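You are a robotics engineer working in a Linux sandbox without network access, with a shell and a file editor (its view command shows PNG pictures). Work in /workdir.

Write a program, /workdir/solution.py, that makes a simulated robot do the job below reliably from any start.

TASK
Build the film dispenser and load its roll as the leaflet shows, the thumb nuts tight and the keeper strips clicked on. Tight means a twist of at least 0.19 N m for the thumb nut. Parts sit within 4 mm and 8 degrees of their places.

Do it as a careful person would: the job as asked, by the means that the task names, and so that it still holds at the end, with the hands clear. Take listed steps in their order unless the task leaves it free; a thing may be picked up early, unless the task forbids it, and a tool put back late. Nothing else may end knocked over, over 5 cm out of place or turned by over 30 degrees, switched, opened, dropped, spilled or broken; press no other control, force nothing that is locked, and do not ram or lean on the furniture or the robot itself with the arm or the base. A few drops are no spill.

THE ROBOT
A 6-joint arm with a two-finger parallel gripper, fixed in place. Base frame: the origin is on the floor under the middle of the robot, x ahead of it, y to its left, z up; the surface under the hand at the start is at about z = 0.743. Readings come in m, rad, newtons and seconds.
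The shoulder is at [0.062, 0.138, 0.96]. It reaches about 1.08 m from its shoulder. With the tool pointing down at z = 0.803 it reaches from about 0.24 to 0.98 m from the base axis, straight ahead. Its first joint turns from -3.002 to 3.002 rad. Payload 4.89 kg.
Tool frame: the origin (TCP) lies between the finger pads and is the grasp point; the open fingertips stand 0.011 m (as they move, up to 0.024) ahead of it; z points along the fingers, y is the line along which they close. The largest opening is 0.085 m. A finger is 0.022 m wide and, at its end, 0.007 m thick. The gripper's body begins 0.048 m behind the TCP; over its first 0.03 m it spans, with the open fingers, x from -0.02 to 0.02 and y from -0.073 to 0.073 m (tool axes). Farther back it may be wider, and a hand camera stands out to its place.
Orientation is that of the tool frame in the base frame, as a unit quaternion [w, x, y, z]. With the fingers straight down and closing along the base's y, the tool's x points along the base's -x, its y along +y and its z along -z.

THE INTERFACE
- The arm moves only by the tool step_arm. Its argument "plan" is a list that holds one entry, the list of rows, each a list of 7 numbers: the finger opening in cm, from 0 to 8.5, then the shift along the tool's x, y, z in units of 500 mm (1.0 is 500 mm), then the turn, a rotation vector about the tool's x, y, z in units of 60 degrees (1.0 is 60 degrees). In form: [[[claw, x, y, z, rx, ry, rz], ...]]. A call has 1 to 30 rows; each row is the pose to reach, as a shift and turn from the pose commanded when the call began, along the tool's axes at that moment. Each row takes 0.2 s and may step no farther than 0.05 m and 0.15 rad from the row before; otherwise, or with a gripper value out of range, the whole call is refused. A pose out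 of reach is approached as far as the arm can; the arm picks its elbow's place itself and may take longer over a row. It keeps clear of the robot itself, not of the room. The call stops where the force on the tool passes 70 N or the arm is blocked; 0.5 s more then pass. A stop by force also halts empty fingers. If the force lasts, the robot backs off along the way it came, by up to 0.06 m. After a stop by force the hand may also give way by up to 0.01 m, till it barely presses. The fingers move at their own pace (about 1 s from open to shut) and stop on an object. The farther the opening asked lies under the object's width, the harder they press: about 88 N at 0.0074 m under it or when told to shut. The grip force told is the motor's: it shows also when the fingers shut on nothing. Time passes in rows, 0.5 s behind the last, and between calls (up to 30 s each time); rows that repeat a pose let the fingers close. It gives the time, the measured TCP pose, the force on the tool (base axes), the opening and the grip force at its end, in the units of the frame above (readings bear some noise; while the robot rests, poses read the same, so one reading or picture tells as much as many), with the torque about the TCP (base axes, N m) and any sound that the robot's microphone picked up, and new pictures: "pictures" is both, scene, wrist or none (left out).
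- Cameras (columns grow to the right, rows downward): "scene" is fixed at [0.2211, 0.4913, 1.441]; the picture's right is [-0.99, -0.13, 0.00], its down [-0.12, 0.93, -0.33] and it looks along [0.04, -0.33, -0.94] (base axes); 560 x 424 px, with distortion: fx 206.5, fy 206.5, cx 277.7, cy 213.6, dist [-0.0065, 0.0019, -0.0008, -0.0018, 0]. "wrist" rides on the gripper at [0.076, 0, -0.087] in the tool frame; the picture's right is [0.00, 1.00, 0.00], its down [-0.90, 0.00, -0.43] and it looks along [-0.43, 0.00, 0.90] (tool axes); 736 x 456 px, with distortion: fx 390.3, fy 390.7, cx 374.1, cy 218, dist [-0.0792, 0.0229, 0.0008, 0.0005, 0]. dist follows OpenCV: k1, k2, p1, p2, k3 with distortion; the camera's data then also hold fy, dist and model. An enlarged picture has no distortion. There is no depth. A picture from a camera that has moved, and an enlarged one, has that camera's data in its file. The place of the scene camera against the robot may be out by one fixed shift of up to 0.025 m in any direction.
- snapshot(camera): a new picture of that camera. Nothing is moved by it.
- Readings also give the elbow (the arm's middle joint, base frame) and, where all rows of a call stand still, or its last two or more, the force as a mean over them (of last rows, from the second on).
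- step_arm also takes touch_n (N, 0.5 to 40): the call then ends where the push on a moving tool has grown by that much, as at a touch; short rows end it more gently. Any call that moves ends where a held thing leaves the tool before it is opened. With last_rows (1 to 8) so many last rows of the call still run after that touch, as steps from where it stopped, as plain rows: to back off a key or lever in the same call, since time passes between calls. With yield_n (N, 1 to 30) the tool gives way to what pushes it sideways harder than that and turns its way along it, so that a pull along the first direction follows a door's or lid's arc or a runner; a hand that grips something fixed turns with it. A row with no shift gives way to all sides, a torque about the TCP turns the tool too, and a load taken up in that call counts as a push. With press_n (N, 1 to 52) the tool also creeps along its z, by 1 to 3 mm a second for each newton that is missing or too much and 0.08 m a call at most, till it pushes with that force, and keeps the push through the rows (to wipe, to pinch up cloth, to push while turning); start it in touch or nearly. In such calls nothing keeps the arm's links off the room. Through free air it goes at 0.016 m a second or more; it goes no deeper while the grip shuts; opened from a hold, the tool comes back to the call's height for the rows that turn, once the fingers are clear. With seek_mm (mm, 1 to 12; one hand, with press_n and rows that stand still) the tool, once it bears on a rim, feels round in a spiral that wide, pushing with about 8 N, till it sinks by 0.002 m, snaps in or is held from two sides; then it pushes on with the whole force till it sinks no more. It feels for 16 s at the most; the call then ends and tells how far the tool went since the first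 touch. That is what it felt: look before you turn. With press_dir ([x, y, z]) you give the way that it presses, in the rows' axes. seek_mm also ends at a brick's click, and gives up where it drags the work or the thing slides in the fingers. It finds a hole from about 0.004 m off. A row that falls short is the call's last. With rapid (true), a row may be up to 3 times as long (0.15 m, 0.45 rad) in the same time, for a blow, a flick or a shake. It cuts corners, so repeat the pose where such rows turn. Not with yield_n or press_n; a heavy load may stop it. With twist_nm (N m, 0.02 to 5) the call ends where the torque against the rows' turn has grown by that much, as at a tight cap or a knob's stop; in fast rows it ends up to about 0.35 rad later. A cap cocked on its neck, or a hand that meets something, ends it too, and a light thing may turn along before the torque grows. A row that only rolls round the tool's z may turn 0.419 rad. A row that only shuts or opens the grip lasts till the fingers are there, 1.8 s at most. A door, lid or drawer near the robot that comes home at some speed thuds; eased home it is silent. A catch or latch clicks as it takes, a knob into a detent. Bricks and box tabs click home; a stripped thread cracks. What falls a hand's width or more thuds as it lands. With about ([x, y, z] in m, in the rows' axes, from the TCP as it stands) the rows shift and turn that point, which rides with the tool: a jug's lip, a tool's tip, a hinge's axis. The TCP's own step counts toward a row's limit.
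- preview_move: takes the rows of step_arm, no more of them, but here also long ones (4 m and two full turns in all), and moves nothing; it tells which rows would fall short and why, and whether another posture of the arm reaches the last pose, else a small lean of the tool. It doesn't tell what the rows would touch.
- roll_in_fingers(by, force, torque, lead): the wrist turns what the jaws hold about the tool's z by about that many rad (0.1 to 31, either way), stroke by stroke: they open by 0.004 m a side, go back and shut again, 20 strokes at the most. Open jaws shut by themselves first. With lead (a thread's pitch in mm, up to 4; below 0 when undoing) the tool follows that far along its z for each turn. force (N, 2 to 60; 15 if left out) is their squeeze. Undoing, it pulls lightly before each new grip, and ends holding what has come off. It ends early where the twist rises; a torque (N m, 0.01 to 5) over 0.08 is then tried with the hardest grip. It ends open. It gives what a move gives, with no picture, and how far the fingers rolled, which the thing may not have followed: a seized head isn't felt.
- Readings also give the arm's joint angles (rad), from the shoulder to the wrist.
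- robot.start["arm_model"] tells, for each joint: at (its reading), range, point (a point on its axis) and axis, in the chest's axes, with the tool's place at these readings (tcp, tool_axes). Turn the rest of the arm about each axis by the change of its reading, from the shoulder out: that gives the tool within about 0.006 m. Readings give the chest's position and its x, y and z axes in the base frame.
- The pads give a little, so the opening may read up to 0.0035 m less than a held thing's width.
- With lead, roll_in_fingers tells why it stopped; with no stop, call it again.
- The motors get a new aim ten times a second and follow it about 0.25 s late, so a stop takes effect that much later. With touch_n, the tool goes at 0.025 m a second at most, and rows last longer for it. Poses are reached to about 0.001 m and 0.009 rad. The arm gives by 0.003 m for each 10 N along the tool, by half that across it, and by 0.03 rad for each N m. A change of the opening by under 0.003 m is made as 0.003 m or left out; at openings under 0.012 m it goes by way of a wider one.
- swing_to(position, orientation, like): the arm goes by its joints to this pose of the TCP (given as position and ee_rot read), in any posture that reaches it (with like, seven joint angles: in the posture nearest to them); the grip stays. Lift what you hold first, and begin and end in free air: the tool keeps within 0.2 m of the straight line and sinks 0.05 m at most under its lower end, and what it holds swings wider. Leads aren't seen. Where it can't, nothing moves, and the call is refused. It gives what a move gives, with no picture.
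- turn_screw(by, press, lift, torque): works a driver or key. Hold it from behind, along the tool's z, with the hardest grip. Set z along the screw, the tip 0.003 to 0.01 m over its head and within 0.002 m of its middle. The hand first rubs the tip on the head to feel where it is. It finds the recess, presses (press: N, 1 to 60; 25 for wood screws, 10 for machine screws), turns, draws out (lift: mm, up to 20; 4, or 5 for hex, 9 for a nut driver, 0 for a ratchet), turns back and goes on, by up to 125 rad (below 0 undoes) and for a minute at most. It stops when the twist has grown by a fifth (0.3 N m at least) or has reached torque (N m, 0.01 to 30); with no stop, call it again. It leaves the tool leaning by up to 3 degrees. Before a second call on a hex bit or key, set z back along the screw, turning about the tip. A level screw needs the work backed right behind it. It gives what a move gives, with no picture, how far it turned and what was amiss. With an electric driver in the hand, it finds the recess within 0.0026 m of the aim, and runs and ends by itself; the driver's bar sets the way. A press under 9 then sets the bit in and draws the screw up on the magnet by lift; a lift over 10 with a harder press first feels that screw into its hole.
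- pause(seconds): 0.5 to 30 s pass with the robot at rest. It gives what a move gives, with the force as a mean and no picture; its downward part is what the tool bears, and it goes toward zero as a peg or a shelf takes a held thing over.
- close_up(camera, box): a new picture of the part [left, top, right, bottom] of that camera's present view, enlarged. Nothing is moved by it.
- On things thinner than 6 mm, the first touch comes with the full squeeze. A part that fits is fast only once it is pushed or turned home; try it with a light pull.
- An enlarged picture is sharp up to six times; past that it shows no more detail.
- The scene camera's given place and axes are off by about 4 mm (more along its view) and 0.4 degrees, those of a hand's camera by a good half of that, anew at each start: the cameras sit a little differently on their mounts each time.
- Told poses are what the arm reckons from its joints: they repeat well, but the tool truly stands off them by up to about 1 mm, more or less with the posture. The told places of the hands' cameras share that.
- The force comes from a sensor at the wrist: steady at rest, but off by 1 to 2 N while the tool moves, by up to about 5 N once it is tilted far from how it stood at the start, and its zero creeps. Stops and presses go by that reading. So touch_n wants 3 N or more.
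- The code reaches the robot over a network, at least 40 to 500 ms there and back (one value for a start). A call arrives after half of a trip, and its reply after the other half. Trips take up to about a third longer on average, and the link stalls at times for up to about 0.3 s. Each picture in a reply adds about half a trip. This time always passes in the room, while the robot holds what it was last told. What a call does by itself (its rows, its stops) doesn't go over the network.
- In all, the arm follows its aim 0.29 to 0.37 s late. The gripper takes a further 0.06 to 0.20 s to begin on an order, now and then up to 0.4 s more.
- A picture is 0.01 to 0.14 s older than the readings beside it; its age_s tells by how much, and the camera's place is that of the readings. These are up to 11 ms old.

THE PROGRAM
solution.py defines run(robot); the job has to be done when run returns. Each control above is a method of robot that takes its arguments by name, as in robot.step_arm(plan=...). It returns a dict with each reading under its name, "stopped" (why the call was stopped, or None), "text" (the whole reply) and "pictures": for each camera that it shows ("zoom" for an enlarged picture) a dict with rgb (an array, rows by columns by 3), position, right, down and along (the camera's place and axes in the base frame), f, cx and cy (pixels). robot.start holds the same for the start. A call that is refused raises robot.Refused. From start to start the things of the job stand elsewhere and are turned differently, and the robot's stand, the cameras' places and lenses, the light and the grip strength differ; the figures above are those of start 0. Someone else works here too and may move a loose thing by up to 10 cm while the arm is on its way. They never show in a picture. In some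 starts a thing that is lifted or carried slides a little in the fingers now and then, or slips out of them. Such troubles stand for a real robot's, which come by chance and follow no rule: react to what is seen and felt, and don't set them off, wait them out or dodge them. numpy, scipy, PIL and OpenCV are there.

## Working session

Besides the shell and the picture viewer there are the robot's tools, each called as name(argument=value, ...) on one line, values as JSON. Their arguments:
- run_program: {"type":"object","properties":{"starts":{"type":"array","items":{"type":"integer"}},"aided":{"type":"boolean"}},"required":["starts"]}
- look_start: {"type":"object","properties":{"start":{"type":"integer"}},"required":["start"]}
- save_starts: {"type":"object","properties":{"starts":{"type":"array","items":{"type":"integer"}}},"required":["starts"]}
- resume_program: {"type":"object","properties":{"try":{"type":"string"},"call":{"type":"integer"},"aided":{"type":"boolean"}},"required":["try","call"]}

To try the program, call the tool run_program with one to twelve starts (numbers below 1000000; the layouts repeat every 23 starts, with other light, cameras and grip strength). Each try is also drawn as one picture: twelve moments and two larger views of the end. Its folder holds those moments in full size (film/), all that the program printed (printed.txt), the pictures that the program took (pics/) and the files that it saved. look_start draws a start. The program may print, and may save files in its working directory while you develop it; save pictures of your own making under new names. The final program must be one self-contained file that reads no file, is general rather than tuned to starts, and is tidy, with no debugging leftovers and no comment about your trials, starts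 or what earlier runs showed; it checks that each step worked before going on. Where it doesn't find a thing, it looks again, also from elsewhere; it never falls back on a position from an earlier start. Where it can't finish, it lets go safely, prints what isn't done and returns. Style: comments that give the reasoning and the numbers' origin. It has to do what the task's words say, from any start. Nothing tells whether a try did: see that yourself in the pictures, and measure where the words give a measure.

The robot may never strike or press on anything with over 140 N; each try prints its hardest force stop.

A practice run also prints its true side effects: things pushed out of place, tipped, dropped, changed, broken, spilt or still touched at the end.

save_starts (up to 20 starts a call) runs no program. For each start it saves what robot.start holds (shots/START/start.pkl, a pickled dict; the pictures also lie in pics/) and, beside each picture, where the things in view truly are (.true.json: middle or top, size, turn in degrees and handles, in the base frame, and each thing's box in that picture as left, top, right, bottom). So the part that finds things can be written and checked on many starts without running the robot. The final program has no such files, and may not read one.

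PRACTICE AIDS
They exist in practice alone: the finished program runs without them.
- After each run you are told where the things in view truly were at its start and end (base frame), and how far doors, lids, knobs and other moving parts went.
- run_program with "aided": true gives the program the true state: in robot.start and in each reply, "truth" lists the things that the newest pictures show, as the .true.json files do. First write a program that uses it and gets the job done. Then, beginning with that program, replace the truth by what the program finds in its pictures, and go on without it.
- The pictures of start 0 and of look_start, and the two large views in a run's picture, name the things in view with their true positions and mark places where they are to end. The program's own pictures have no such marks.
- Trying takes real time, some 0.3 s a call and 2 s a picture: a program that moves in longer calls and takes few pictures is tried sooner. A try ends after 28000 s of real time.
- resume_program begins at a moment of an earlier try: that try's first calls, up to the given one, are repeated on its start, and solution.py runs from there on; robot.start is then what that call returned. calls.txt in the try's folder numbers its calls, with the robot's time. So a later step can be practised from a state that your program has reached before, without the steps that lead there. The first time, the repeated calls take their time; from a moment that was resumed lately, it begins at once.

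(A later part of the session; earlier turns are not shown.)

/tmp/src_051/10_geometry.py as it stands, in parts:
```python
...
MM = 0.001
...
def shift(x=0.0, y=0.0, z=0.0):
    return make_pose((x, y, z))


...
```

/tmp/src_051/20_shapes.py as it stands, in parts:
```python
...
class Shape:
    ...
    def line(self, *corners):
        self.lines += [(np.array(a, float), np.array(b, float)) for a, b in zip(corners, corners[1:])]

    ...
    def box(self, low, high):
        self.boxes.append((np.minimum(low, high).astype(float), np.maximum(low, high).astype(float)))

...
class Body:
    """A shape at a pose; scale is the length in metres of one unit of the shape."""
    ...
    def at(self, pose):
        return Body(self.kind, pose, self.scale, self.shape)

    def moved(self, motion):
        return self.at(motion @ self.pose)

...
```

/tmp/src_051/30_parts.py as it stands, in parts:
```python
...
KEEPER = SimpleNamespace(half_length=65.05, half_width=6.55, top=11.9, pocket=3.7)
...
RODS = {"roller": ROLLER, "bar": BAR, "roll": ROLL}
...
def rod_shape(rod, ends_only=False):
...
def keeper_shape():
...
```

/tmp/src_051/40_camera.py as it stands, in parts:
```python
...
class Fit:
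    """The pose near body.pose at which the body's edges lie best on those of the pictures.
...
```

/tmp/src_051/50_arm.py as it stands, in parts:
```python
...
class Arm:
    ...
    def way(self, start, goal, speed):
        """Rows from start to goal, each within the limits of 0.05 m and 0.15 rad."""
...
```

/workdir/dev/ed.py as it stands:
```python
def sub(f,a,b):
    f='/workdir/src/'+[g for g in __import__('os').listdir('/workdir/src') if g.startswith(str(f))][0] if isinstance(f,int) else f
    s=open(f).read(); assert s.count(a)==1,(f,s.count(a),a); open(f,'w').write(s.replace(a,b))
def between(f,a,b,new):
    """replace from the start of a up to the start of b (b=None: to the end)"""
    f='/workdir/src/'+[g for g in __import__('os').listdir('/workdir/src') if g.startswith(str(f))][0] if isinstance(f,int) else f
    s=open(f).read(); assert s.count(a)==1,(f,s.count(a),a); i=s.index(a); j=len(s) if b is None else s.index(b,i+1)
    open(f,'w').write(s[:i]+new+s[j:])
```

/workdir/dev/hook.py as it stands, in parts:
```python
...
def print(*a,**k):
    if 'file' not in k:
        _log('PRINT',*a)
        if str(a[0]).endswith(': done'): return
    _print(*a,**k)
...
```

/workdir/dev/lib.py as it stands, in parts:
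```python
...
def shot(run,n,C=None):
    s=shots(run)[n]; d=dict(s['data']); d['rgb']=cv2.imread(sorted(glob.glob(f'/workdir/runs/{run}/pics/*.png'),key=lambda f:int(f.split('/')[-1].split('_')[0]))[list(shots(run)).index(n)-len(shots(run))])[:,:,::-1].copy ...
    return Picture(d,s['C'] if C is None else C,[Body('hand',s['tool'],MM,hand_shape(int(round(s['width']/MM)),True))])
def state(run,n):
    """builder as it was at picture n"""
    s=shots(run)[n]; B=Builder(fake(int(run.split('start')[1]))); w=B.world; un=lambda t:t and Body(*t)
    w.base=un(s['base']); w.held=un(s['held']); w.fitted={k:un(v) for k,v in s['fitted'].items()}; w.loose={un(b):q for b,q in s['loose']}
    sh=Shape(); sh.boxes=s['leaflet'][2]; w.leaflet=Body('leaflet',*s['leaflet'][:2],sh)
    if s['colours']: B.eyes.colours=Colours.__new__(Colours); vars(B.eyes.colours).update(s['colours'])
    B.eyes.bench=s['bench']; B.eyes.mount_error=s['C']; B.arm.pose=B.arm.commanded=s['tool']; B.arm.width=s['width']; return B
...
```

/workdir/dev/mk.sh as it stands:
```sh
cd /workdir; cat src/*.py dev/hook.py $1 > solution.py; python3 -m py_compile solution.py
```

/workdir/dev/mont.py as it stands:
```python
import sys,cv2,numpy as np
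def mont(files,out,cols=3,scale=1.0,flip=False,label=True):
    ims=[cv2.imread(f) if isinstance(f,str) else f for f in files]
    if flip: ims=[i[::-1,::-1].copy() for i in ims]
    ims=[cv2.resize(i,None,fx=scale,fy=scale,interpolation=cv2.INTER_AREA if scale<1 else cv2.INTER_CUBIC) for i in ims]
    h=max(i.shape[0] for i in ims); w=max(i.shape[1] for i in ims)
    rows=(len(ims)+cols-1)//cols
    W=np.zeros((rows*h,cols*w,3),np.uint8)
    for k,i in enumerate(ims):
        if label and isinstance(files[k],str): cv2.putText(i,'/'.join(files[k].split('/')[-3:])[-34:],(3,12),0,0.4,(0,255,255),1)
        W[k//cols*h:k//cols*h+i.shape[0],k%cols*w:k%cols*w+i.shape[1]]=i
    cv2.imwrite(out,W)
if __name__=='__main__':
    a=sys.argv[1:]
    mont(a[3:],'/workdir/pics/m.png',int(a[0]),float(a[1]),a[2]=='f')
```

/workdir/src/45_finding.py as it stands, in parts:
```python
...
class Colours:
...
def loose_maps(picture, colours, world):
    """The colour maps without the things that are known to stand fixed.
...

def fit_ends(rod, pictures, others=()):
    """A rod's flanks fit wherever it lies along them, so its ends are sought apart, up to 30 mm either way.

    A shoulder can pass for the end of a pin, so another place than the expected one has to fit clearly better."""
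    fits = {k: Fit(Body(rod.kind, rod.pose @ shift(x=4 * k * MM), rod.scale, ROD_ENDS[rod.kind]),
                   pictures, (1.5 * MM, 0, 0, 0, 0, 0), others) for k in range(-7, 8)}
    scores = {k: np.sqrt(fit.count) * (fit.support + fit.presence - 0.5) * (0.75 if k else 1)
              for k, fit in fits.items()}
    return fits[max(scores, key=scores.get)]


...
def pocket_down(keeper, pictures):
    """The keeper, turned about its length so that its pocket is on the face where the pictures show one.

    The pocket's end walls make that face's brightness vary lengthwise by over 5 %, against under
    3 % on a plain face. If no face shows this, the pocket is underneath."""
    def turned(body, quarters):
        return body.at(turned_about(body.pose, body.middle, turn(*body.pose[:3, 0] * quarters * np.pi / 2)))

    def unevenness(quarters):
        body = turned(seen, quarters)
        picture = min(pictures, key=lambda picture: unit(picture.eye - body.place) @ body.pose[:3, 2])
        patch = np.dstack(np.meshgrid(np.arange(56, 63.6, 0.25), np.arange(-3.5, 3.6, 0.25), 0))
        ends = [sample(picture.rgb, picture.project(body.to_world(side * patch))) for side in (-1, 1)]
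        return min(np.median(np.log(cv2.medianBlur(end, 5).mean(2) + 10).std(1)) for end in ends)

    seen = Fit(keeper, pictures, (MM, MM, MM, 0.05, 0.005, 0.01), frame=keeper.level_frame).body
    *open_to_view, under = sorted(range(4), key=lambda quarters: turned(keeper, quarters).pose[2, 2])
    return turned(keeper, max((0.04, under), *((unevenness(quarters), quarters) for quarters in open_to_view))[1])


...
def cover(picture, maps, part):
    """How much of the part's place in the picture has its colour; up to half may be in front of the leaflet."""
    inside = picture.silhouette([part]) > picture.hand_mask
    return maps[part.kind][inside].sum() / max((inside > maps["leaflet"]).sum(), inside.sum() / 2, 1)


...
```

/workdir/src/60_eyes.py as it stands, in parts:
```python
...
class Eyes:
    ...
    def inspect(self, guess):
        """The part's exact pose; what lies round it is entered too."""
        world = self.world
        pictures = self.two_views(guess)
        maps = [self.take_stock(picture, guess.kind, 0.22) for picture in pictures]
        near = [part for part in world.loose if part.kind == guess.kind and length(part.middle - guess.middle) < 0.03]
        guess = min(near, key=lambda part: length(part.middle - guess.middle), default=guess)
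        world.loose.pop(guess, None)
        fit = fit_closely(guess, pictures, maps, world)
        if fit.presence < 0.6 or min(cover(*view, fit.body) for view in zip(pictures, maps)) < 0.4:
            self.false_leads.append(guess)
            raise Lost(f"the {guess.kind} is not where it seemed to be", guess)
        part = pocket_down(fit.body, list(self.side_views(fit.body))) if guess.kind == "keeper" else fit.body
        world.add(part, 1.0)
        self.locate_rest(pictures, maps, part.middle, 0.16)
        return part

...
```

```bash
cd /workdir; cat src/70_grips.py; grep -n -i "keeper" src/30_parts.py; grep -n "def fingertip" -A8 src/*.py
```

```text
# --------------------------------------------------------------------------
# Choosing grips.
# --------------------------------------------------------------------------

# squeeze: how far under the part's width the fingers are sent (mm; 3 give about 25 N, 7 about 65 N).
# rim, rest: how far above its seat the part stops if it misses its place, and if it finds it
# but is not yet pressed or screwed home (the kit's mm). lean: the most that the tool may lean
# against the part while fitting it (degrees).
Handling = collections.namedtuple("Handling", "squeeze rim rest lean")
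HANDLING = {
    "cheek": Handling(7, BASE.stud_top - BASE.top, 0, 12),
    "nut": Handling(6, BASE.stud_top - BASE.top - CHEEK.foot, 7, 25),
    "roller": Handling(7, CHEEK.top - CHEEK.roller_floor + ROLLER.radius - ROLLER.pin_radius, 0, 12),
    "bar": Handling(8, CHEEK.top - CHEEK.bar_floor + BAR.radius - BAR.pin_radius, 0, 12),
    "keeper": Handling(9, KEEPER.pocket, 1.4, 0),
    "roll": Handling(3.5, 22, 0, 25),
    "post": Handling(8, BASE.socket_top - BASE.top, 2, 25),
    "dish": Handling(5, POST.top - POST.shoulder, 0, 25),
}

# cost ranks the grips; fits tells whether the part can be fitted in this grip or has to be set
# down and taken anew.
Grip = collections.namedtuple("Grip", "cost part pose width opening fits")
HOPELESS = 30  # the cost of a grip that overlaps other things by 25 mm


def pinches(part):
    """Where to pinch a part: (cost, place of the fingertips, closing direction, width, good for fitting)."""
    x, y, z = part.pose[:3, :3].T
    kind, scale = part.kind, part.scale
    if kind in RODS:
        rod, across = RODS[kind], unit(np.cross(UP, x))
        # The camera can measure a held rod only if one end is right under it, 72 mm from the TCP.
        best, past_axis = rod.half_length * scale - 72 * MM, 2.5 * MM + 0.12 * rod.radius * scale
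        for way, off, tilt in itertools.product((1, -1), np.arange(-6, 5) * 12 * MM, (0, 14, -14, 28, -28)):
            if abs(best + off) < rod.half_body * scale - 12 * MM:
                closing = turn(*x * tilt * DEG)[:3, :3] @ across
                tip = part.place - way * (best + off) * x - past_axis * np.cross(x, closing)
                yield abs(off) / 0.04 + abs(tilt) / 20, tip, way * closing, 2 * rod.radius * scale, -MM < off < 0.03
    elif kind == "cheek" and upright(part):
        tab = (CHEEK.roller_slot + CHEEK.bar_slot) / 2
        for way, along in itertools.product((1, -1), (0, tab, -tab)):
            tip = part.to_world((along, CHEEK.wall / 2 - CHEEK.half_width, CHEEK.top - 18))
            yield abs(along) / tab, tip, way * y, CHEEK.wall * scale, along == 0
    elif kind == "cheek":
        for way in (1, -1):
            yield 0, part.to_world((0, CHEEK.half_width - 18, CHEEK.foot / 2)), way * z, CHEEK.foot * scale, False
    elif kind == "keeper":
        wide, tall = 2 * KEEPER.half_width * scale, KEEPER.top * scale
        closing, wide, tall = (y, wide, tall) if abs(y[2]) < 0.7 else (z, tall, wide)
        for way, along in itertools.product((1, -1), (0, 20, -20, 45, -45, 58, -58)):
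            # One that has to be turned over is taken by its upper edge, which leaves the hand room to lean.
            tip = part.to_world((along, 0, KEEPER.top / 2)) + (3 * MM - tall / 2 if upright(part) else 1.5 * MM) * UP
            yield abs(along) / 40, tip, way * closing, wide, upright(part) and along == 0
    else:
        radius, height = {"nut": (NUT.radius, 4.5), "post": (POST.radius, 16), "dish": (DISH.radius, 6)}[kind]
        tip = part.to_world((0, 0, height)) if upright(part) else part.middle - 5 * MM * UP
        if abs(z[2]) > 0.7:
            closings = [unit(np.cross(z, level(angle))) for angle in np.arange(24) * 15 * DEG]
        else:
            closings = [way * unit(np.cross(z, UP)) for way in (1, -1)]
        for closing in closings:
            if 2 * radius * scale < WIDE_OPEN - 4 * MM:
                yield 0, tip, closing, 2 * radius * scale, upright(part)
            if kind == "dish" and upright(part):
                # The flat finger bridges the wall's hollow side, which makes the wall 2 mm thicker.
                wall = (DISH.radius - DISH.inner) * scale + 2 * MM
                yield 1, tip + 3 * MM * z + (radius * scale - wall / 2) * closing, closing, wall, True


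def drawn_back(pose, by):
    """The tool's pose moved up between its finger pads' planes."""
    closing = pose[:3, 1]
    return shift(*by * unit(UP - closing[2] * closing)) @ pose


def in_hand(part, tool):
    """The part in the tool's frame. A round one is spun about its axis to stand square to the fingers."""
    pose = inverse(tool) @ part.pose
    if part.kind in RODS:
        pose = pose @ turn(x=np.arctan2(pose[2, 1], -pose[2, 2]))
    elif part.kind in ROUND:
        pose = pose @ turn(z=np.arctan2(-pose[1, 0], pose[1, 1]))
    return part.at(pose)


class Planner:
    def __init__(self, pilot):
        self.pilot, self.arm, self.world = pilot, pilot.arm, pilot.world

    def room(self, pose, width, opening, but=None):
        """The hand's least gap to other things (6 mm at most) as it comes to this pose and shuts to width."""
        arm = self.arm
        hands = [arm.hand(drawn_back(pose, 15 * MM), opening), arm.hand(pose, opening), arm.hand(pose, width)]
        return clearance([*hands, arm.wrist(pose)], self.world.obstacles(but), 6 * MM)

    def workable(self, pose, width):
        """Whether the arm reaches the pose and the approach to it, and stays off the table."""
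        arm = self.arm
        return arm.reaches(pose) and arm.reaches(drawn_back(pose, 45 * MM)) and all(
            body.bounds[0][2] > self.world.table + 1.2 * MM for body in (arm.hand(pose, width), arm.wrist(pose)))

    def placing(self, step, held, width, roll=0.0):
        """(tool's pose in the seat's frame, opening to let go) for the best way to fit a held part, or None.

        Ways that have the last joint near this roll are preferred."""
        arm, seat = self.arm, step.seat(self.world.base).pose
        turns = {"cheek": 1, **dict.fromkeys(ROUND, 24)}.get(step.kind, 2)
        ways = [(abs(tilt) / 10, turn(z=2 * np.pi * k / turns) @ turn(x=tilt * DEG) @ inverse(held.pose))
                for k in range(turns) for tilt in ((0, 12, -12, 24, -24) if step.kind in RODS else (0,))]
        for _, way in sorted(ways, key=lambda entry: entry[0] + 0.2 * abs(arm.roll_of(seat @ entry[1]) - roll)):
            if self.workable(seat @ way, width):
                for gap, least in ((12 * MM, 3 * MM), (5 * MM, 0)):
                    if self.room(seat @ way, width, min(width + gap, WIDE_OPEN)) > least:
                        return way, min(width + gap, WIDE_OPEN)
        return None

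    def grips(self, part, failed):
        """The grips on a part that the arm reaches. Those near the failed poses cost more."""
        leans = (0, 12, -12, 25, -25, 36, -36, 44, -44)
        for (cost, tip, closing, width, fits), lean in itertools.product(pinches(part), leans):
            pointing = unit(closing[2] * closing - UP)
            # A leaning finger is raised so that its lower corner, 11 mm off its middle, goes no deeper.
            pose = (tool_pose(tip, closing, pointing) @ shift(z=-11 * MM * abs(np.sin(lean * DEG)))
                    @ turn(y=lean * DEG) @ shift(z=-fingertip(width)))
            if not self.arm.reaches(pose):
                continue
            if part.kind in ROUND and not upright(part):
                # The nearer to its top side it is taken, the farther the hand can turn it up.
                cost += 10 * (1 + pose[:3, 2] @ part.pose[:3, 2])
            else:
                cost += (lean / 20) ** 2 + abs(lean) / 20
            cost += 0.15 * abs(self.arm.roll_of(pose))
            for other in failed:
                cost += 1.5 * np.exp(-length(pose[:3, 3] - other[:3, 3]) / 0.02 - length(pose[:3, 1] - other[:3, 1]))
            yield Grip(cost, part, pose, width, None, fits and abs(lean) <= HANDLING[part.kind].lean)

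    def approach(self, grip):
        """(cost, opening) of the best way into a grip. Wide fingers forgive errors, but they need room."""
        ways = []
        for cost, gap in ((1, 6 * MM), (0.3, 11 * MM), (0, 18 * MM)):
            opening = min(grip.width + gap, WIDE_OPEN)
            if not ways or self.workable(grip.pose, opening):
                ways.append((cost + max(0.0, 4 - self.room(grip.pose, grip.width, opening, grip.part) / MM), opening))
        return min(ways)

    def grip(self, part, step, failed=(), most=HOPELESS):
        """The best grip on a part for this step, or None if none costs less than most."""
        best, regripping = Grip(most, *[None] * 5), 4
        for grip in sorted(self.grips(part, failed), key=lambda grip: grip.cost):
            if grip.cost + regripping * (not grip.fits) >= best.cost or not self.workable(grip.pose, grip.width):
                continue
            cost, opening = self.approach(grip)
            if grip.cost + cost < best.cost:
                fits = grip.fits and self.placing(step, in_hand(part, grip.pose), grip.width) is not None
                grip = grip._replace(cost=grip.cost + cost + regripping * (not fits), opening=opening, fits=fits)
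                best = min(best, grip, key=lambda grip: grip.cost)
        return best if best.part else None

    def touches(self, part, heading):
        """The tool's poses that rest the shut fingertips on a part's middle, or near its end in that heading."""
        ahead = max(0.0, ((part.skin - part.middle) @ level(heading)).max() - 12 * MM)
        for lean, share, aside, quarters in itertools.product((0, 0.3, 0.6), (0, 1), (0, 7 * MM, -7 * MM), range(4)):
            spot = part.middle + share * ahead * level(heading)
            tops = part.skin[length((part.skin - spot)[:, :2]) < 6 * MM, 2]
            pointing = unit(lean * self.arm.outward(spot) - UP)
            closing = unit(np.cross(level(heading + quarters * np.pi / 2), pointing))
            if len(tops):
                pose = tool_pose(spot, closing, pointing) @ shift(aside, 0, -fingertip(0))
                yield raised(pose, tops.max() - self.arm.hand(pose, 0).bounds[0][2])

    def dragging(self, part, step, cost):
        """The tool's first pose and its motion in the stroke that drags a part to where it is best gripped.

        Both are None if no grip there would be clearly cheaper than this cost."""
        world, best = self.world, (None, None)

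        def gap(move):
            return clearance([part.moved(raised(move, 3 * MM))], world.obstacles(), MM)

        headings = [bearing(world.base.pose[:3, 0]) + eighths * np.pi / 4 for eighths in range(8)]
        for distance, heading in itertools.product((25 * MM, 50 * MM), headings):
            moves = [shift(*share * distance * level(heading)) for share in np.linspace(0, 1, 6)]
            moved = part.moved(moves[-1])
            if world.inside_edge(moved.middle) < 0.05 or min(map(gap, moves)) < gap(moves[0]) - 2 * MM:
                continue
            for pose in self.touches(part, heading):
                if (self.workable(pose, 0) and self.workable(moves[-1] @ pose, 0)
                        and all(self.room(move @ pose, 0, 0) > MM for move in moves)):
                    if grip := self.grip(moved, step, most=cost - 3):
                        cost, best = grip.cost, (pose, moves[-1])
                    break
        return best

    def best_lie(self, width):
        """The held part on the plane z = 0, as near upright as the hand can bring it without touching that plane.

        Let go there, it falls onto the nearest face, so a part that was upside down takes two goes.
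        One that has slid up between the pads is let go a few millimetres over the plane."""
        held = self.world.held
        axis = np.eye(3)[1 if held.kind in ROUND else 0]
        for drop, tilt, way in itertools.product((MM, 15 * MM), np.arange(0, 181, 3) * DEG, (1, -1)):
            part = lying(held.kind, turn(*way * tilt * axis), held.scale)
            pose = part.pose @ inverse(held.pose)
            hand = self.arm.hand(pose, width)
            lift = max(0.0, MM - hand.bounds[0][2], 4 * MM - hand.skin[hand.to_own(hand.skin)[:, 2] < -20, 2].min())
            if pose[2, 2] < -0.5 and lift < drop:
                return part.at(raised(part.pose, lift))
        raise Setback("the part can't be set down")

    def setting_down(self, width):
        """The tool's pose that puts the held part on a free and handy spot of the table."""
        arm, world, held = self.arm, self.world, self.world.held
        resting = self.best_lie(width)
        hub, ahead = np.array([*arm.shoulder[:2], world.table]), bearing(arm.outward(arm.place))
        spots = [spot for radius in np.arange(0.45, 0.87, 0.04) for swing in range(-90, 91, 3)
                 if world.inside_edge(spot := hub + radius * level(ahead + swing * DEG)) > 0.07]
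        spots.sort(key=lambda spot: length(spot - arm.place))
        for gap, spot in itertools.product((35 * MM, 22 * MM, 10 * MM), spots):
            if min(body.distance(spot[None])[0] for body in world.obstacles()) < gap:
                continue
            parts = [resting.moved(shift(*spot) @ turn(z=angle)) for angle in np.arange(12) * 30 * DEG]
            for part in sorted(parts, key=lambda part: abs(arm.roll_of(part.pose @ inverse(held.pose)))):
                pose = part.pose @ inverse(held.pose)
                if (arm.reaches(drawn_back(pose, 0.06), 0.02) and arm.wrist(pose).bounds[0][2] > world.table + 0.01
                        and clearance([part], world.obstacles(), gap) >= gap
                        and min(map(world.inside_edge, part.skin[::20])) > gap
                        and self.room(pose, width, width + 12 * MM) > 5 * MM):
                    return pose
        raise Setback("there is no room to set the part down")


21:# A keeper has a pocket underneath that takes the top of a cheek's wall.
22:KEEPER = SimpleNamespace(half_length=65.05, half_width=6.55, top=11.9, pocket=3.7)
28:GREY_KINDS = ("nut", "bar", "keeper", "roll")
99:def keeper_shape():
100:    shape, x, y = Shape(), KEEPER.half_length, KEEPER.half_width
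101:    shape.box((-x, -y, 0), (x, y, KEEPER.top))
102:    for height in (0, KEEPER.top):
105:        shape.line((*corner, 0), (*corner, KEEPER.top))
129:    return {"base": base_shape(), "cheek": cheek_shape(), "nut": nut_shape(), "keeper": keeper_shape(),
137:# foot and its wall, a nut on those of its collar and its knurl. A keeper's lies all look alike from above.
142:    **dict.fromkeys(("keeper", *RODS), ())}.items()}
183:        *(Step(f"{side} keeper", "keeper", (x * wall_x, row, top + CHEEK.top - KEEPER.pocket), np.pi / 2)
src/30_parts.py:193:def fingertip(opening):
src/30_parts.py-194-    """How far the fingertips stand ahead of the TCP.
src/30_parts.py-195-
src/30_parts.py-196-    The fingers swing on 57.5 mm links, from 11 mm ahead when open to 24 mm when shut."""
src/30_parts.py-197-    return np.sqrt(0.0575 ** 2 - (opening / 2 - 0.0055) ** 2) - 0.033
src/30_parts.py-198-
src/30_parts.py-199-
src/30_parts.py-200-@functools.lru_cache(maxsize=None)
src/30_parts.py-201-def hand_shape(opening_mm, fingers_only=False):
```

```bash
cd /workdir; grep -A14 "didn't get the keeper" runs/054_start370/log.txt | cut -c1-170; grep -c "didn't get" runs/0[345]*/printed.txt | grep -v ":0"; for r in 054_start368 054_start374; do echo $r; awk '/keeper slipped/{f=1} f' runs/$r/log.txt | grep -v "step_arm" | head -12 | cut -c1-170; done
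```

```text
[669 1563s] PRINT right keeper: the fingers didn't get the keeper
[669 1563s]  grip keeper [439.3 242.2 748.7] r 0.45 cost 0.4 fits 1 lean 0 roll 1.6 open+18 t 0.0
[674 1571s]   fit fit_closely keeper 0.94/0.99 n 238 err [-0.5 -0.3  1.2] tilt 0 pic [672, 674]
[680 1584s]   fit pocket_down keeper 0.98/0.98 n 441 [ 0.  -0.3 -0.6 57.2 -0.  -0.3] err [-0.2 -0.2  0.6] tilt 0 pic [677, 680]
[680 1584s]  grip keeper [497.5 209.7 750.2] r 0.49 cost 0.2 fits 1 lean 4 roll 1.5 open+18 t 0.0
[680 1584s]  grip keeper [513.3 190.2 750.2] r 0.49 None t 0.0
[680 1584s]  grip keeper [481.8 229.1 750.2] r 0.48 None t 0.0
[680 1584s]  grip keeper [529.  170.8 750.2] r 0.50 None t 0.0
[680 1584s]  grip keeper [466.  248.5 750.2] r 0.48 None t 0.0
[683 1590s]   fit last_look keeper 0.94/0.97 n 179 [ 0.1 -0.5  0.   0.   0.   0.4] err [ 0.  -0.1  1.2] tilt 0 pic [683]
[688 1599s]    step_arm {'touch_n': 6} [495.9 209.7 772.3] F [-0.5  1.3  0.1] Mz -0.04 w 0.0312 0.0 []
[694 1612s]   fit locate_held keeper 0.82/0.93 n 207 [ 0.  -0.2  0.1  1.   8.8 -0.7] err [-0.1 -0.9  1.3] tilt 5 pic [694]
[694 1612s]   fit locate_held keeper 0.81/0.91 n 207 [ 0.1 -0.2 -0.1  5.7 14.1 -0.7] err [-0.1 -1.   1.5] tilt 5 pic [694]
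[694 1612s]   fit locate_base base 0.79/0.96 n 782 [-0.1  0.5  0.   0.   0.  -2.7] err [0.8 0.2 2.3] tilt 0 pic [694]
[694 1612s]   fit locate_seat cheek 0.99/0.99 n 80 [-0.2  0.4  0.   0.   0.  -0.4] err [ 0.4 -0.7  0.1] tilt 0 pic [694]
runs/032_start8/printed.txt:1
runs/054_start369/printed.txt:2
runs/054_start370/printed.txt:1
runs/054_start372/printed.txt:8
054_start368
[750 1471s] PRINT right keeper: the keeper slipped out of the fingers
[753 1474s]  grip keeper [675.5 285.8 758.1] r 0.68 cost 10.3 fits 1 lean 0 roll -0.5 open+18 t 6.5
[758 1487s]   fit fit_closely keeper 0.88/0.95 n 148 err [ 0.3  0.1 -1. ] tilt 90 pic [756, 758]
[758 1487s] PRINT right keeper: the keeper is not where it seemed to be
[761 1492s]  grip keeper [675.3 286.3 758.1] r 0.68 cost 10.7 fits 1 lean 0 roll -0.5 open+18 t 6.9
[766 1505s]   fit fit_closely keeper 0.92/0.97 n 148 err [ 0.3  0.1 -1.2] tilt 90 pic [764, 766]
[766 1505s] PRINT right keeper: the keeper is not where it seemed to be
[769 1510s]  grip keeper [675.1 286.  758.1] r 0.68 cost 10.7 fits 1 lean 0 roll -0.5 open+18 t 7.2
[774 1523s]   fit fit_closely keeper 0.91/0.97 n 148 err [ 0.5  0.2 -1.5] tilt 90 pic [772, 774]
[774 1523s] PRINT right keeper: the keeper is not where it seemed to be
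[777 1528s]  grip keeper [675.3 285.9 758.1] r 0.68 cost 10.5 fits 1 lean 0 roll -0.5 open+18 t 6.4
[782 1541s]   fit fit_closely keeper 0.93/0.97 n 148 err [ 0.4  0.2 -0.9] tilt 90 pic [780, 782]
054_start374
[709 1706s] PRINT right keeper: the keeper slipped out of the fingers
[744 1777s]  grip keeper [511.  401.4 750.8] r 0.60 cost 2.8 fits 1 lean 0 roll 0.4 open+6 t 0.1
[749 1786s]   fit fit_closely keeper 0.43/0.53 n 258 err [32.8  2.4  1.3] tilt 90 pic [747, 749]
[749 1786s] PRINT right keeper: the keeper is not where it seemed to be
[791 1871s]  grip keeper [1007.2  399.8  739.9] r 1.03 cost 25.8 fits 0 lean 25 roll 0.4 open+6 t 0.8
[797 1882s]   fit fit_closely keeper 0.46/0.47 n 330 err [ 466.  -121.6  -55. ] tilt 0 pic [794, 797]
[797 1882s] PRINT right keeper: the keeper is not where it seemed to be
[872 2041s]  grip keeper [509.2 401.3 750.8] r 0.60 cost 2.2 fits 1 lean 0 roll 0.4 open+6 t 0.1
[877 2050s]   fit fit_closely keeper 0.45/0.59 n 268 err [27.4  1.9  1.2] tilt 90 pic [875, 877]
[877 2050s] PRINT right keeper: the keeper is not where it seemed to be
[959 2219s] PRINT right keeper: no keeper was found
[993 2290s]  grip keeper [513.2 401.4 750.9] r 0.61 cost 3.8 fits 1 lean 0 roll 0.4 open+6 t 0.1
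```

```bash
cd /workdir; python3 dev/mont.py 3 0.8 f runs/054_start370/o0663.jpg runs/054_start369/o0738.jpg runs/054_start368/o0756.jpg runs/054_start368/o0758.jpg runs/054_start374/o0747.jpg runs/054_start374/o0749.jpg; sed -n 663,671p runs/054_start370/calls.txt; cat dev/drop.py
```

```text
663 1551.5 s snapshot
664 1553.7 s step_arm
665 1555.9 s step_arm
666 1557.3 s step_arm
667 1559.2 s step_arm
668 1561.1 s step_arm
669 1563.0 s step_arm
670 1564.3 s step_arm
671 1568.1 s step_arm

# ---- dev: injected drops ----
_D=SimpleNamespace(plan=None,seen=set(),rng=None,b=None)
_P_DROP=0.4
_pick=Builder.pick
def _pick2(s,grip):
    step=[t for t in STEPS if t not in s.done][0]
    if _D.rng is None: _D.rng=np.random.default_rng(int(np.asarray(s.robot.start['pictures']['wrist']['rgb']).sum()))
    _D.plan=None; _D.b=s; g=_pick(s,grip)
    if step.name not in _D.seen and _D.rng.random()<_P_DROP*(0.5 if step.kind=='nut' else 1):
        _D.plan=['base',_D.rng.integers(0,12)] if _D.rng.random()<0.6 else ['any',_D.rng.integers(0,25)]
    _D.seen.add(step.name); return g
Builder.pick=_pick2
_rows=Arm.rows
def _rows2(s,poses,openings=None,**o):
    w=_D.b and _D.b.world
    if _D.plan and w.held and not o and not openings:
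        for k,p in enumerate(poses):
            if _D.plan[0]=='any' or w.floor(w.held.moved(p).middle)>w.table: _D.plan[1]-=1
            if _D.plan[1]<0 and k<27:
                shut=s.opening; b=w.held.moved(p); _D.plan=None
                poses=(poses+poses[-1:]*3)[:k+3]
                _rows(s,poses,[shut]*k+[min(_D.b.grip.width+4*MM,WIDE_OPEN)]*3)
                _rows(s,[s.commanded]*3)
                _rows(s,[s.commanded]*2,[shut]*2); r='the held thing left the tool'
                _print(f'*DROP {b.kind} at',np.round(w.base.to_own(b.middle))); _log('INJECT',b.kind,np.round(w.base.to_own(b.middle)))
                return r
    return _rows(s,poses,openings,**o)
Arm.rows=_rows2
Builder.ATTEMPTS=8
```

View /workdir/pics/m.png

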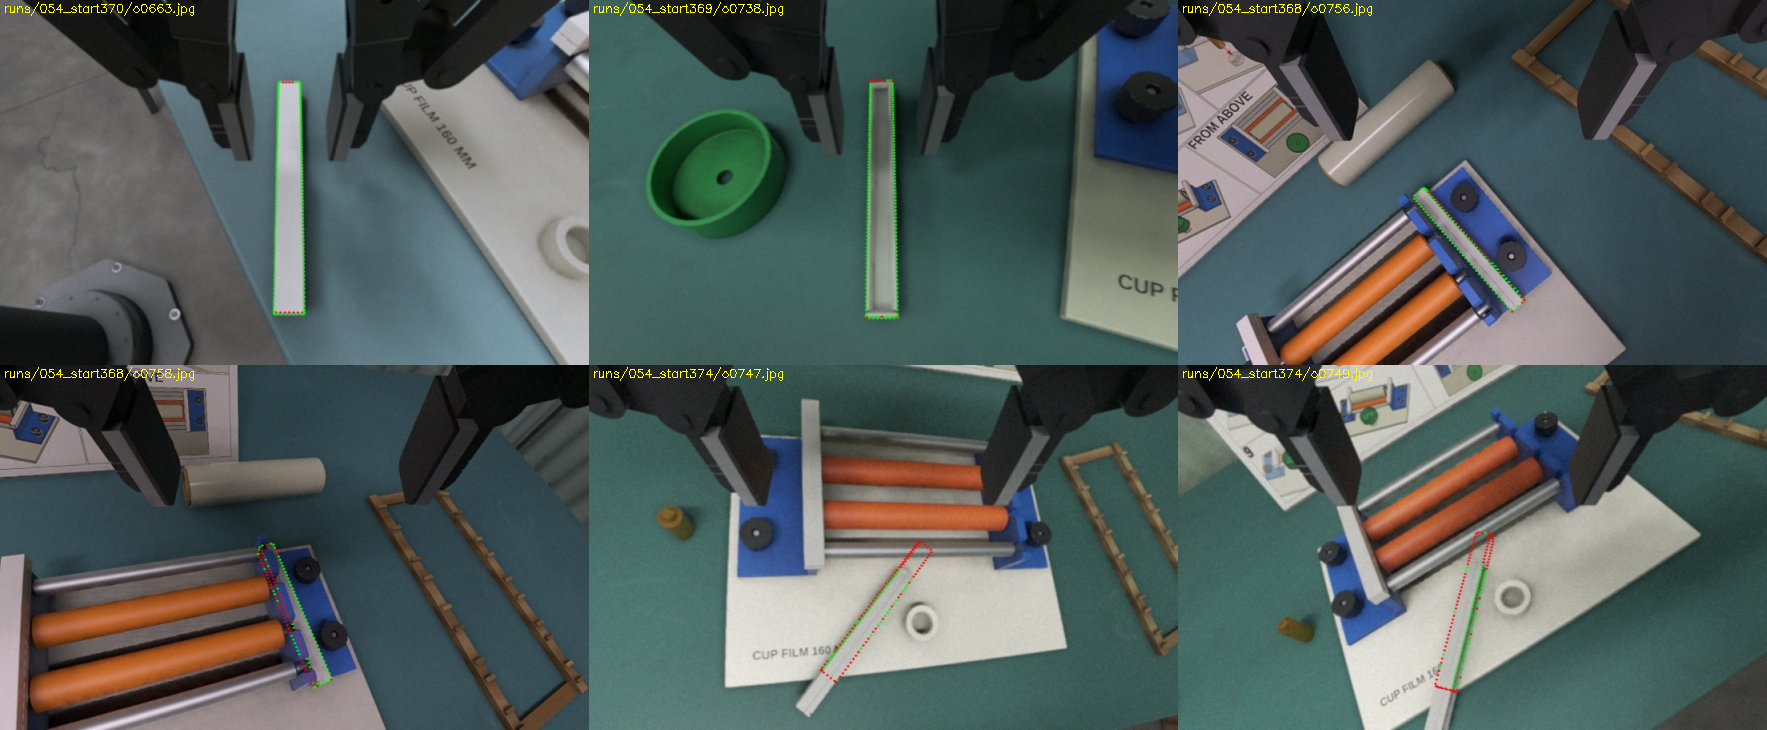

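```bash
cd /workdir; cat dev/t20.py; python3 - <<'P'
import re,glob,numpy as np
R=[]
for f in glob.glob('runs/04*/log.txt')+glob.glob('runs/05*/log.txt'):
    t=open(f).read()
    for m in re.finditer(r"fit fit_closely keeper .* err \[(.*?)\] tilt (\d+).*\n.*fit pocket_down .* err \[(.*?)\] tilt",t):
        R.append([*map(float,m[1].split()),*map(float,m[3].split()),int(m[2])])
R=np.array(R); np.set_printoptions(suppress=True,precision=2)
for tilt in (0,90,180):
    r=R[R[:,6]==tilt]; print(tilt,len(r),r.mean(0),r.std(0),'zmax',r[:,2].max(),r[:,5].max())
P
cat > dev/t21.py <<'P'
exec(open('/workdir/dev/lib.py').read())
ims=[]
for run,ns in (('054_start374',(747,749)),('054_start368',(756,758))):
  for n in ns:
    B=state(run,n); p=shot(run,n); m=loose_maps(p,B.eyes.colours,B.world)['keeper']
    im=p.rgb[:,:,::-1].copy(); im[...,2]=np.maximum(im[...,2]*0.5,m*255); im[...,:2]=im[...,:2]*0.6; cv2.imwrite(f'/tmp/k{n}.png',im)
P
python3 dev/t21.py; python3 dev/mont.py 2 0.8 f /tmp/k747.png /tmp/k749.png
```

```text
# replays the inspections of parts lying on or by the base
exec(open('/workdir/dev/lib.py').read())
import re,os,multiprocessing as mp
def centre(b): return b.to_world(np.mean([np.vstack(skins_of(b.shape)).min(0),np.vstack(skins_of(b.shape)).max(0)],0))
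def cases():
    out=[]
    for f in sorted(glob.glob('/workdir/runs/0[3-9]*/log.txt')):
        run=f.split('/')[-2]
        if run<'036' or not os.path.exists(f[:-7]+'shots.pkl'): continue
        txt=open(f).read()
        if 'slipped' not in txt: continue
        S=shots(run); keys=list(S); seen=[]
        for n,kind in dict.fromkeys(re.findall(r'^\[(\d+) \d+s\]   fit fit_closely (\w+)',txt,re.M)):
            n=int(n); a=keys[keys.index(n)-1]; s=S[a]; base=Body(*s['base'])
            p=Picture({**s['data'],'rgb':np.zeros((456,736,3),np.uint8)},s['C']); aim=p.on_level(p.to_pixels(Eyes.AIM),base.place[2]+0.02)
            if base.distance(aim[None])[0]>0.045 or not truths(run,n,kind): continue
            if sum(k==kind and length(q-aim)<0.03 for k,q in seen)>=2: continue
            seen.append((kind,aim)); out.append((run,a,n,kind,aim))
        shots.cache_clear()
    return out
def one(c):
    run,a,n,kind,aim=c; B=state(run,a); w=B.world
    w.outline=apply(B.eyes.bench,np.array([(-.6,-.35,0),(.6,-.35,0),(.6,.35,0),(-.6,.35,0)]))[:,:2].astype(np.float32)
    g=min((b for b in w.loose if b.kind==kind),key=lambda b:length(b.middle-aim))
    pics=[shot(run,a),shot(run,n)]; B.eyes.two_views=lambda p:pics
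    global pocket_down; pocket_down=lambda k,p:k; B.eyes.side_views=lambda p:[]
    got=[]; F=fit_closely
    def fc(*x): got.append(F(*x)); return got[-1]
    globals()['fit_closely']=fc
    try: B.eyes.inspect(g); ok='ok  '
    except Lost: ok='LOST'
    globals()['fit_closely']=F
    f=got[-1]; fitted=[centre(b) for b in w.on_base() if b.kind==kind]
    T=[t for t in truths(run,n,kind)+truths(run,a,kind) if all(length(q-t['centre'])>0.006 for q in fitted)]
    e=min((centre(f.body)-t['centre'] for t in T),key=length,default=np.ones(3))*1000
    return f"{run} {a} {n} {kind:6s} {ok} {f.support:.2f}/{f.presence:.2f} err {np.round(e)} at {np.round(w.base.to_own(f.body.middle))} {'BAD' if (length(e)>3.5)==(ok!='LOST') else ''}"
if __name__=='__main__':
    if not os.path.exists('/workdir/dev/cases20.pkl') or 'new' in sys.argv: pickle.dump(cases(),open('/workdir/dev/cases20.pkl','wb'))
    C=[c for c in load('/workdir/dev/cases20.pkl') if len(sys.argv)<2 or 'new' in sys.argv or c[3] in sys.argv]
    with mp.Pool(2) as P:
        for r in P.imap(one,C): print(r,flush=True)
0 92 [ 0.03  0.17 -0.25 -0.17 -0.04  0.14  0.  ] [0.69 1.73 3.02 0.48 0.51 0.41 0.  ] zmax 4.2 1.3
90 27 [ 7.63  3.08 16.79  1.35  1.49 -0.53 90.  ] [ 7.19  4.88 20.85  3.03  3.94  2.02  0.  ] zmax 51.8 0.7
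180 6 [ -0.38   0.02   0.68  -0.28   0.32  -0.13 180.  ] [0.83 0.37 1.48 0.69 0.62 1.16 0.  ] zmax 2.2 0.6
```

View /workdir/pics/m.png

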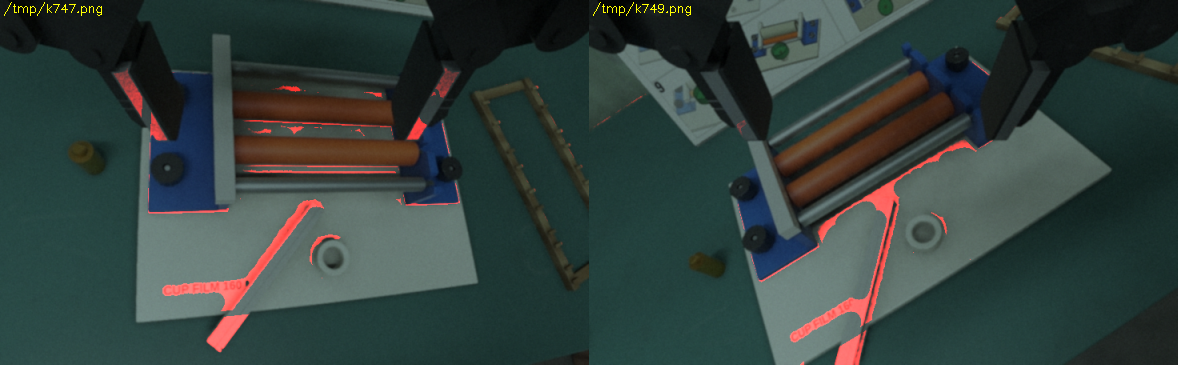

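```bash
cd /workdir; sed -n 60,160p src/30_parts.py; grep -n "ROD_ENDS" src/*.py; grep -c BAD dev/t20_f.txt; wc -l dev/t20_f.txt
```

```text
        right = middle - c.half_slot
        shape.box((left, -y, 0), (right, face, c.top - c.chamfer))
        shape.box((left + c.chamfer, -y, 0), (right - c.chamfer, face, c.top))
        outline += [(left, c.top - c.chamfer), (left + c.chamfer, c.top), (right - c.chamfer, c.top),
                    (right, c.top - c.chamfer), (right, floor)]
        left = middle + c.half_slot
        if left < x:
            shape.box((right - 1, -y, 0), (left + 1, face, floor))
            outline.append((left, floor))
    for side in (-y, face):
        shape.line(*[(along, side, up) for along, up in outline])
    for side in (-1, 1):
        shape.ring((side * c.hole_x, c.hole_y, c.foot), 2, c.hole_radius)
    return shape


def nut_shape():
    shape = Shape()
    shape.tube((0, 0, NUT.collar), 2, NUT.radius, NUT.top - NUT.collar, NUT.bore)
    shape.tube((0, 0, 0), 2, NUT.collar_radius, NUT.collar, NUT.bore)
    for height, radius in ((NUT.top, NUT.radius), (NUT.top, NUT.bore), (NUT.collar, NUT.radius),
                           (0, NUT.collar_radius), (0, NUT.bore)):
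        shape.ring((0, 0, height), 2, radius)
    return shape


def rod_shape(rod, ends_only=False):
    shape, straight = Shape(), rod.half_body - rod.chamfer
    shape.tube((-straight, 0, 0), 0, rod.radius, 2 * straight)
    if ends_only:
        shape.flanks = [(np.array([x, 0, 0]), 0, rod.radius, 8) for x in (-straight, straight - 8)]
    for side in (-1, 1):
        shape.tube((min(side * rod.half_body, side * rod.half_length), 0, 0), 0, rod.pin_radius,
                   rod.half_length - rod.half_body)
        shape.ring((side * rod.half_body, 0, 0), 0, rod.radius - rod.chamfer)
        shape.ring((side * rod.half_length, 0, 0), 0, rod.pin_radius - 0.5)
    return shape


def keeper_shape():
    shape, x, y = Shape(), KEEPER.half_length, KEEPER.half_width
    shape.box((-x, -y, 0), (x, y, KEEPER.top))
    for height in (0, KEEPER.top):
        shape.frame(-x, x, -y, y, height)
    for corner in ((x, y), (x, -y), (-x, y), (-x, -y)):
        shape.line((*corner, 0), (*corner, KEEPER.top))
    return shape


def post_shape():
    shape = Shape()
    shape.tube((0, 0, 0), 2, POST.radius, POST.shoulder)
    shape.tube((0, 0, POST.shoulder), 2, POST.pin_radius, POST.top - POST.shoulder - 1.5)
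    for height, radius in ((0, POST.radius), (POST.shoulder, POST.radius), (POST.top, POST.pin_radius - 1.2)):
        shape.ring((0, 0, height), 2, radius)
    return shape


def dish_shape():
    shape = Shape()
    shape.tube((0, 0, 0), 2, DISH.radius, DISH.top, DISH.inner)
    shape.tubes.append((np.zeros(3), 2, DISH.radius, DISH.floor, DISH.hole))
    for height, radius in ((0, DISH.radius), (DISH.top, DISH.radius), (DISH.top, DISH.inner),
                           (DISH.floor, DISH.inner), (DISH.floor, DISH.hole), (0, DISH.hole)):
        shape.ring((0, 0, height), 2, radius)
    return shape


def kit_shapes():
    return {"base": base_shape(), "cheek": cheek_shape(), "nut": nut_shape(), "keeper": keeper_shape(),
            "post": post_shape(), "dish": dish_shape(), **{kind: rod_shape(rod) for kind, rod in RODS.items()}}


SHAPES = kit_shapes()
ROD_ENDS = {kind: rod_shape(rod, ends_only=True) for kind, rod in RODS.items()}

# The ways a part can come to lie, the right way up first. A cheek may rest on the edges of its
# foot and its wall, a nut on those of its collar and its knurl. A keeper's lies all look alike from above.
TENT = np.pi + np.arctan2(CHEEK.top - CHEEK.foot, 2 * CHEEK.half_width - CHEEK.wall)
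ASKEW = np.arctan2(NUT.collar, NUT.radius - NUT.collar_radius)
LIES = {kind: [turn(x=tilt) for tilt in (0, *tilts)] for kind, tilts in {
    "cheek": (np.pi / 2, TENT), "nut": (ASKEW, np.pi / 2, np.pi), "post": (np.pi / 2,), "dish": (np.pi / 2, np.pi),
    **dict.fromkeys(("keeper", *RODS), ())}.items()}


def lying(kind, lie, scale):
    """The part lying that way on the plane z = 0, its middle over the origin."""
    body = Body(kind, lie, scale)
    return body.at(shift(*-body.middle[:2], -body.bounds[0][2]) @ lie)


def upright(part):
    return part.kind in RODS or part.pose[2, 2] > 0.9


class Step(collections.namedtuple("Step", "name kind place angle")):
    """A part's place on the base, in the kit's millimetres, and its turn there."""

    def seat(self, base):
        return Body(self.kind, base.pose @ shift(*np.array(self.place) * base.scale) @ turn(z=self.angle), base.scale)

src/30_parts.py:134:ROD_ENDS = {kind: rod_shape(rod, ends_only=True) for kind, rod in RODS.items()}
src/45_finding.py:266:    fits = {k: Fit(Body(rod.kind, rod.pose @ shift(x=4 * k * MM), rod.scale, ROD_ENDS[rod.kind]),
7
94 dev/t20_f.txt
```

```bash
cd /workdir; python3 - <<'P'
exec(open('dev/ed.py').read())
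between(30,"def keeper_shape():","def post_shape","""def keeper_shape(ends_only=False):
    shape, x, y = Shape(), KEEPER.half_length, KEEPER.half_width
    shape.box((-x, -y, 0), (x, y, KEEPER.top))
    corners = [(y, 0), (y, KEEPER.top), (-y, KEEPER.top), (-y, 0)]
    for end in (-x, x):
        shape.line(*[(end, *corner) for corner in corners + corners[:1]])
    for corner in () if ends_only else corners:
        shape.line((-x, *corner), (x, *corner))
    return shape


""")
sub(30,'ROD_ENDS = {kind: rod_shape(rod, ends_only=True) for kind, rod in RODS.items()}','ENDS = {"keeper": keeper_shape(ends_only=True), **{kind: rod_shape(rod, ends_only=True) for kind, rod in RODS.items()}}')
between(45,"def fit_ends","    scores = {k",'''def fit_ends(part, pictures, others=()):
    """A long part's flanks fit wherever it lies along them, so its ends are sought apart, up to 36 mm either way.

    A shoulder can pass for the end of a pin, so another place than the expected one has to fit clearly better."""
    fits = {k: Fit(Body(part.kind, part.pose @ shift(x=4 * k * MM), part.scale, ENDS[part.kind]),
                   pictures, (1.5 * MM, 0, 0, 0, 0, 0), others) for k in range(-9, 10)}
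''')
sub(45,"""    if kind in RODS:
        free = Fit(guess.at(fit_ends""","""    if kind in ENDS:
        free = Fit(guess.at(fit_ends""")
sub(45,'''    seen = Fit(keeper, pictures, (MM, MM, MM, 0.05, 0.005, 0.01), frame=keeper.level_frame).body
''','''    fit = Fit(keeper, pictures, (MM, MM, MM, 0.05, 0.005, 0.01), frame=keeper.level_frame)
    if fit.support > 0.8:
        keeper = keeper.moved(shift(*fit.body.middle - keeper.middle))
''')
sub(45,"body = turned(seen, quarters)","body = turned(fit.body, quarters)")
sub(60,"min(cover(*view, fit.body) for view in zip(pictures, maps)) < 0.4:","np.mean([cover(*view, fit.body) for view in zip(pictures, maps)]) < 0.45:")
P
grep -n "def frame" -B12 -A5 src/20_shapes.py; grep -n "\.frame(" src/*.py; time python3 dev/t20.py new > dev/t20_g.txt; grep BAD dev/t20_g.txt; echo; grep BAD dev/t20_f.txt; grep keeper dev/t20_g.txt
```

```text
15-        self.lines += [(np.array(a, float), np.array(b, float)) for a, b in zip(corners, corners[1:])]
16-
17-    def ring(self, centre, axis, radius):
18-        self.rings.append((np.array(centre, float), axis, radius))
19-
20-    def box(self, low, high):
21-        self.boxes.append((np.minimum(low, high).astype(float), np.maximum(low, high).astype(float)))
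22-
23-    def tube(self, foot, axis, radius, size, bore=0.0):
24-        self.tubes.append((np.array(foot, float), axis, radius, size, bore))
25-        self.flanks.append((np.array(foot, float), axis, radius, size))
26-
27:    def frame(self, x0, x1, y0, y1, z):
28-        self.line((x0, y0, z), (x1, y0, z), (x1, y1, z), (x0, y1, z), (x0, y0, z))
29-
30-    def edge_points(self, eye, spacing):
31-        """Points along all edges as seen from eye, and the edges' directions there."""
32-        lines = list(self.lines)
src/30_parts.py:40:    shape.frame(-x, x, -y, y, BASE.top)
src/30_parts.py:41:    shape.frame(-x, x, -y, y, BASE.underside)
src/30_parts.py:54:    shape.frame(-x, x, face, y, c.foot)
src/30_parts.py:55:    shape.frame(-x, x, -y, y, 0)
036_start244 595 598 bar    ok   0.66/0.80 err [-1.  2.  4.] at [31. 41. 46.] BAD
051_start367 614 616 bar    ok   0.67/0.76 err [ 5. -4.  9.] at [26. 37. 48.] BAD
051_start367 625 627 bar    ok   0.71/0.86 err [-8. 14. -6.] at [ 4. 37. 35.] BAD
051_start367 636 638 bar    ok   0.70/0.83 err [-14.  24.  -8.] at [-8. 37. 33.] BAD
051_start367 647 649 bar    ok   0.57/0.76 err [-6. 11.  5.] at [22. 38. 46.] BAD
051_start367 685 687 bar    ok   0.73/0.75 err [  27. -133.  -37.] at [157. -15.   6.] BAD
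051_start367 729 731 bar    ok   0.78/0.88 err [-4. 11. -3.] at [13. 38. 38.] BAD
054_start374 747 749 keeper LOST 0.59/0.73 err [-0.  0.  1.] at [-53. -75.  17.] BAD

036_start243 650 652 keeper ok   0.76/0.78 err [10. -6.  0.] at [-103.   39.   21.] BAD
036_start244 595 598 bar    ok   0.66/0.80 err [-1.  2.  4.] at [31. 41. 46.] BAD
051_start367 614 616 bar    ok   0.67/0.76 err [ 5. -4.  9.] at [26. 37. 48.] BAD
051_start367 625 627 bar    ok   0.71/0.86 err [-8. 14. -6.] at [ 4. 37. 35.] BAD
051_start367 647 649 bar    ok   0.57/0.76 err [-6. 11.  5.] at [22. 38. 46.] BAD
051_start367 685 687 bar    ok   0.67/0.68 err [  59. -112.  -37.] at [158.  23.   6.] BAD
051_start367 729 731 bar    ok   0.78/0.88 err [-4. 11. -3.] at [13. 38. 38.] BAD
036_start242 785 787 keeper ok   0.89/0.91 err [ 0.  0. -0.] at [-86.  36.  56.] 
036_start242 885 887 keeper ok   0.94/0.94 err [ 0.  0. -0.] at [86. 36. 56.] 
036_start243 650 652 keeper ok   0.85/0.88 err [1. 2. 1.] at [-104.   27.   21.] 
036_start243 667 669 keeper ok   0.83/0.86 err [1. 2. 0.] at [-104.   27.   21.] 
036_start244 697 699 keeper ok   0.74/0.87 err [-0.  1.  0.] at [-61.  -3.  53.] 
043_start315 567 569 keeper ok   0.98/0.98 err [ 0.  0. -0.] at [ 100. -150.    6.] 
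043_start317 662 664 keeper ok   0.99/0.99 err [ 0. -1. -0.] at [ -24. -128.    6.] 
051_start361 799 801 keeper ok   0.98/0.99 err [-0.  0.  0.] at [ 100. -147.    6.] 
051_start362 591 593 keeper ok   0.90/0.95 err [ 1. -0. -1.] at [-100.   25.   21.] 
051_start362 608 610 keeper ok   0.87/0.92 err [ 1. -0. -2.] at [-100.   25.   20.] 
051_start364 704 706 keeper ok   0.97/0.98 err [-0. -0.  0.] at [-44. -82.  16.] 
051_start365 604 606 keeper ok   0.98/0.99 err [-1. -0.  1.] at [ 168. -134.    6.] 
051_start365 629 631 keeper ok   0.89/0.93 err [-1. -1.  1.] at [-48. -78.  17.] 
051_start365 689 691 keeper LOST 0.57/0.75 err [ 182. -154.   18.] at [ 16. -11.  24.] 
051_start366 690 692 keeper ok   0.95/0.96 err [-0.  0.  1.] at [-86.  37.  56.] 
051_start366 747 750 keeper ok   0.84/0.98 err [-0.  1.  1.] at [-161.  145.    6.] 
054_start368 756 758 keeper ok   0.88/0.95 err [ 0.  0. -1.] at [103.  37.  20.] 
054_start368 764 766 keeper ok   0.92/0.97 err [ 0.  0. -1.] at [103.  37.  20.] 
054_start369 632 634 keeper ok   0.86/0.95 err [ 1.  1. -2.] at [-26. -53.  14.] 
054_start370 594 596 keeper ok   0.86/0.92 err [-0. -0.  1.] at [-86.  36.  56.] 
054_start371 648 650 keeper ok   0.99/0.99 err [-1.  1.  0.] at [-111. -141.    6.] 
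054_start373 589 591 keeper ok   0.98/0.98 err [-0.  1.  1.] at [-187.   64.    7.] 
054_start373 624 626 keeper ok   0.99/0.99 err [ 0. -0. -1.] at [   9. -141.    6.] 
054_start374 747 749 keeper LOST 0.59/0.73 err [-0.  0.  1.] at [-53. -75.  17.] BAD
054_start374 875 877 keeper ok   0.61/0.73 err [-1.  0.  1.] at [-53. -75.  17.] 
054_start375 599 601 keeper ok   0.92/0.94 err [-0. -0.  0.] at [-86.  37.  56.] 
real	4m22.795s
user	8m35.369s
sys	0m4.415s
```

```bash
cd /workdir; sh dev/mk.sh
```

```text
(no output)
```

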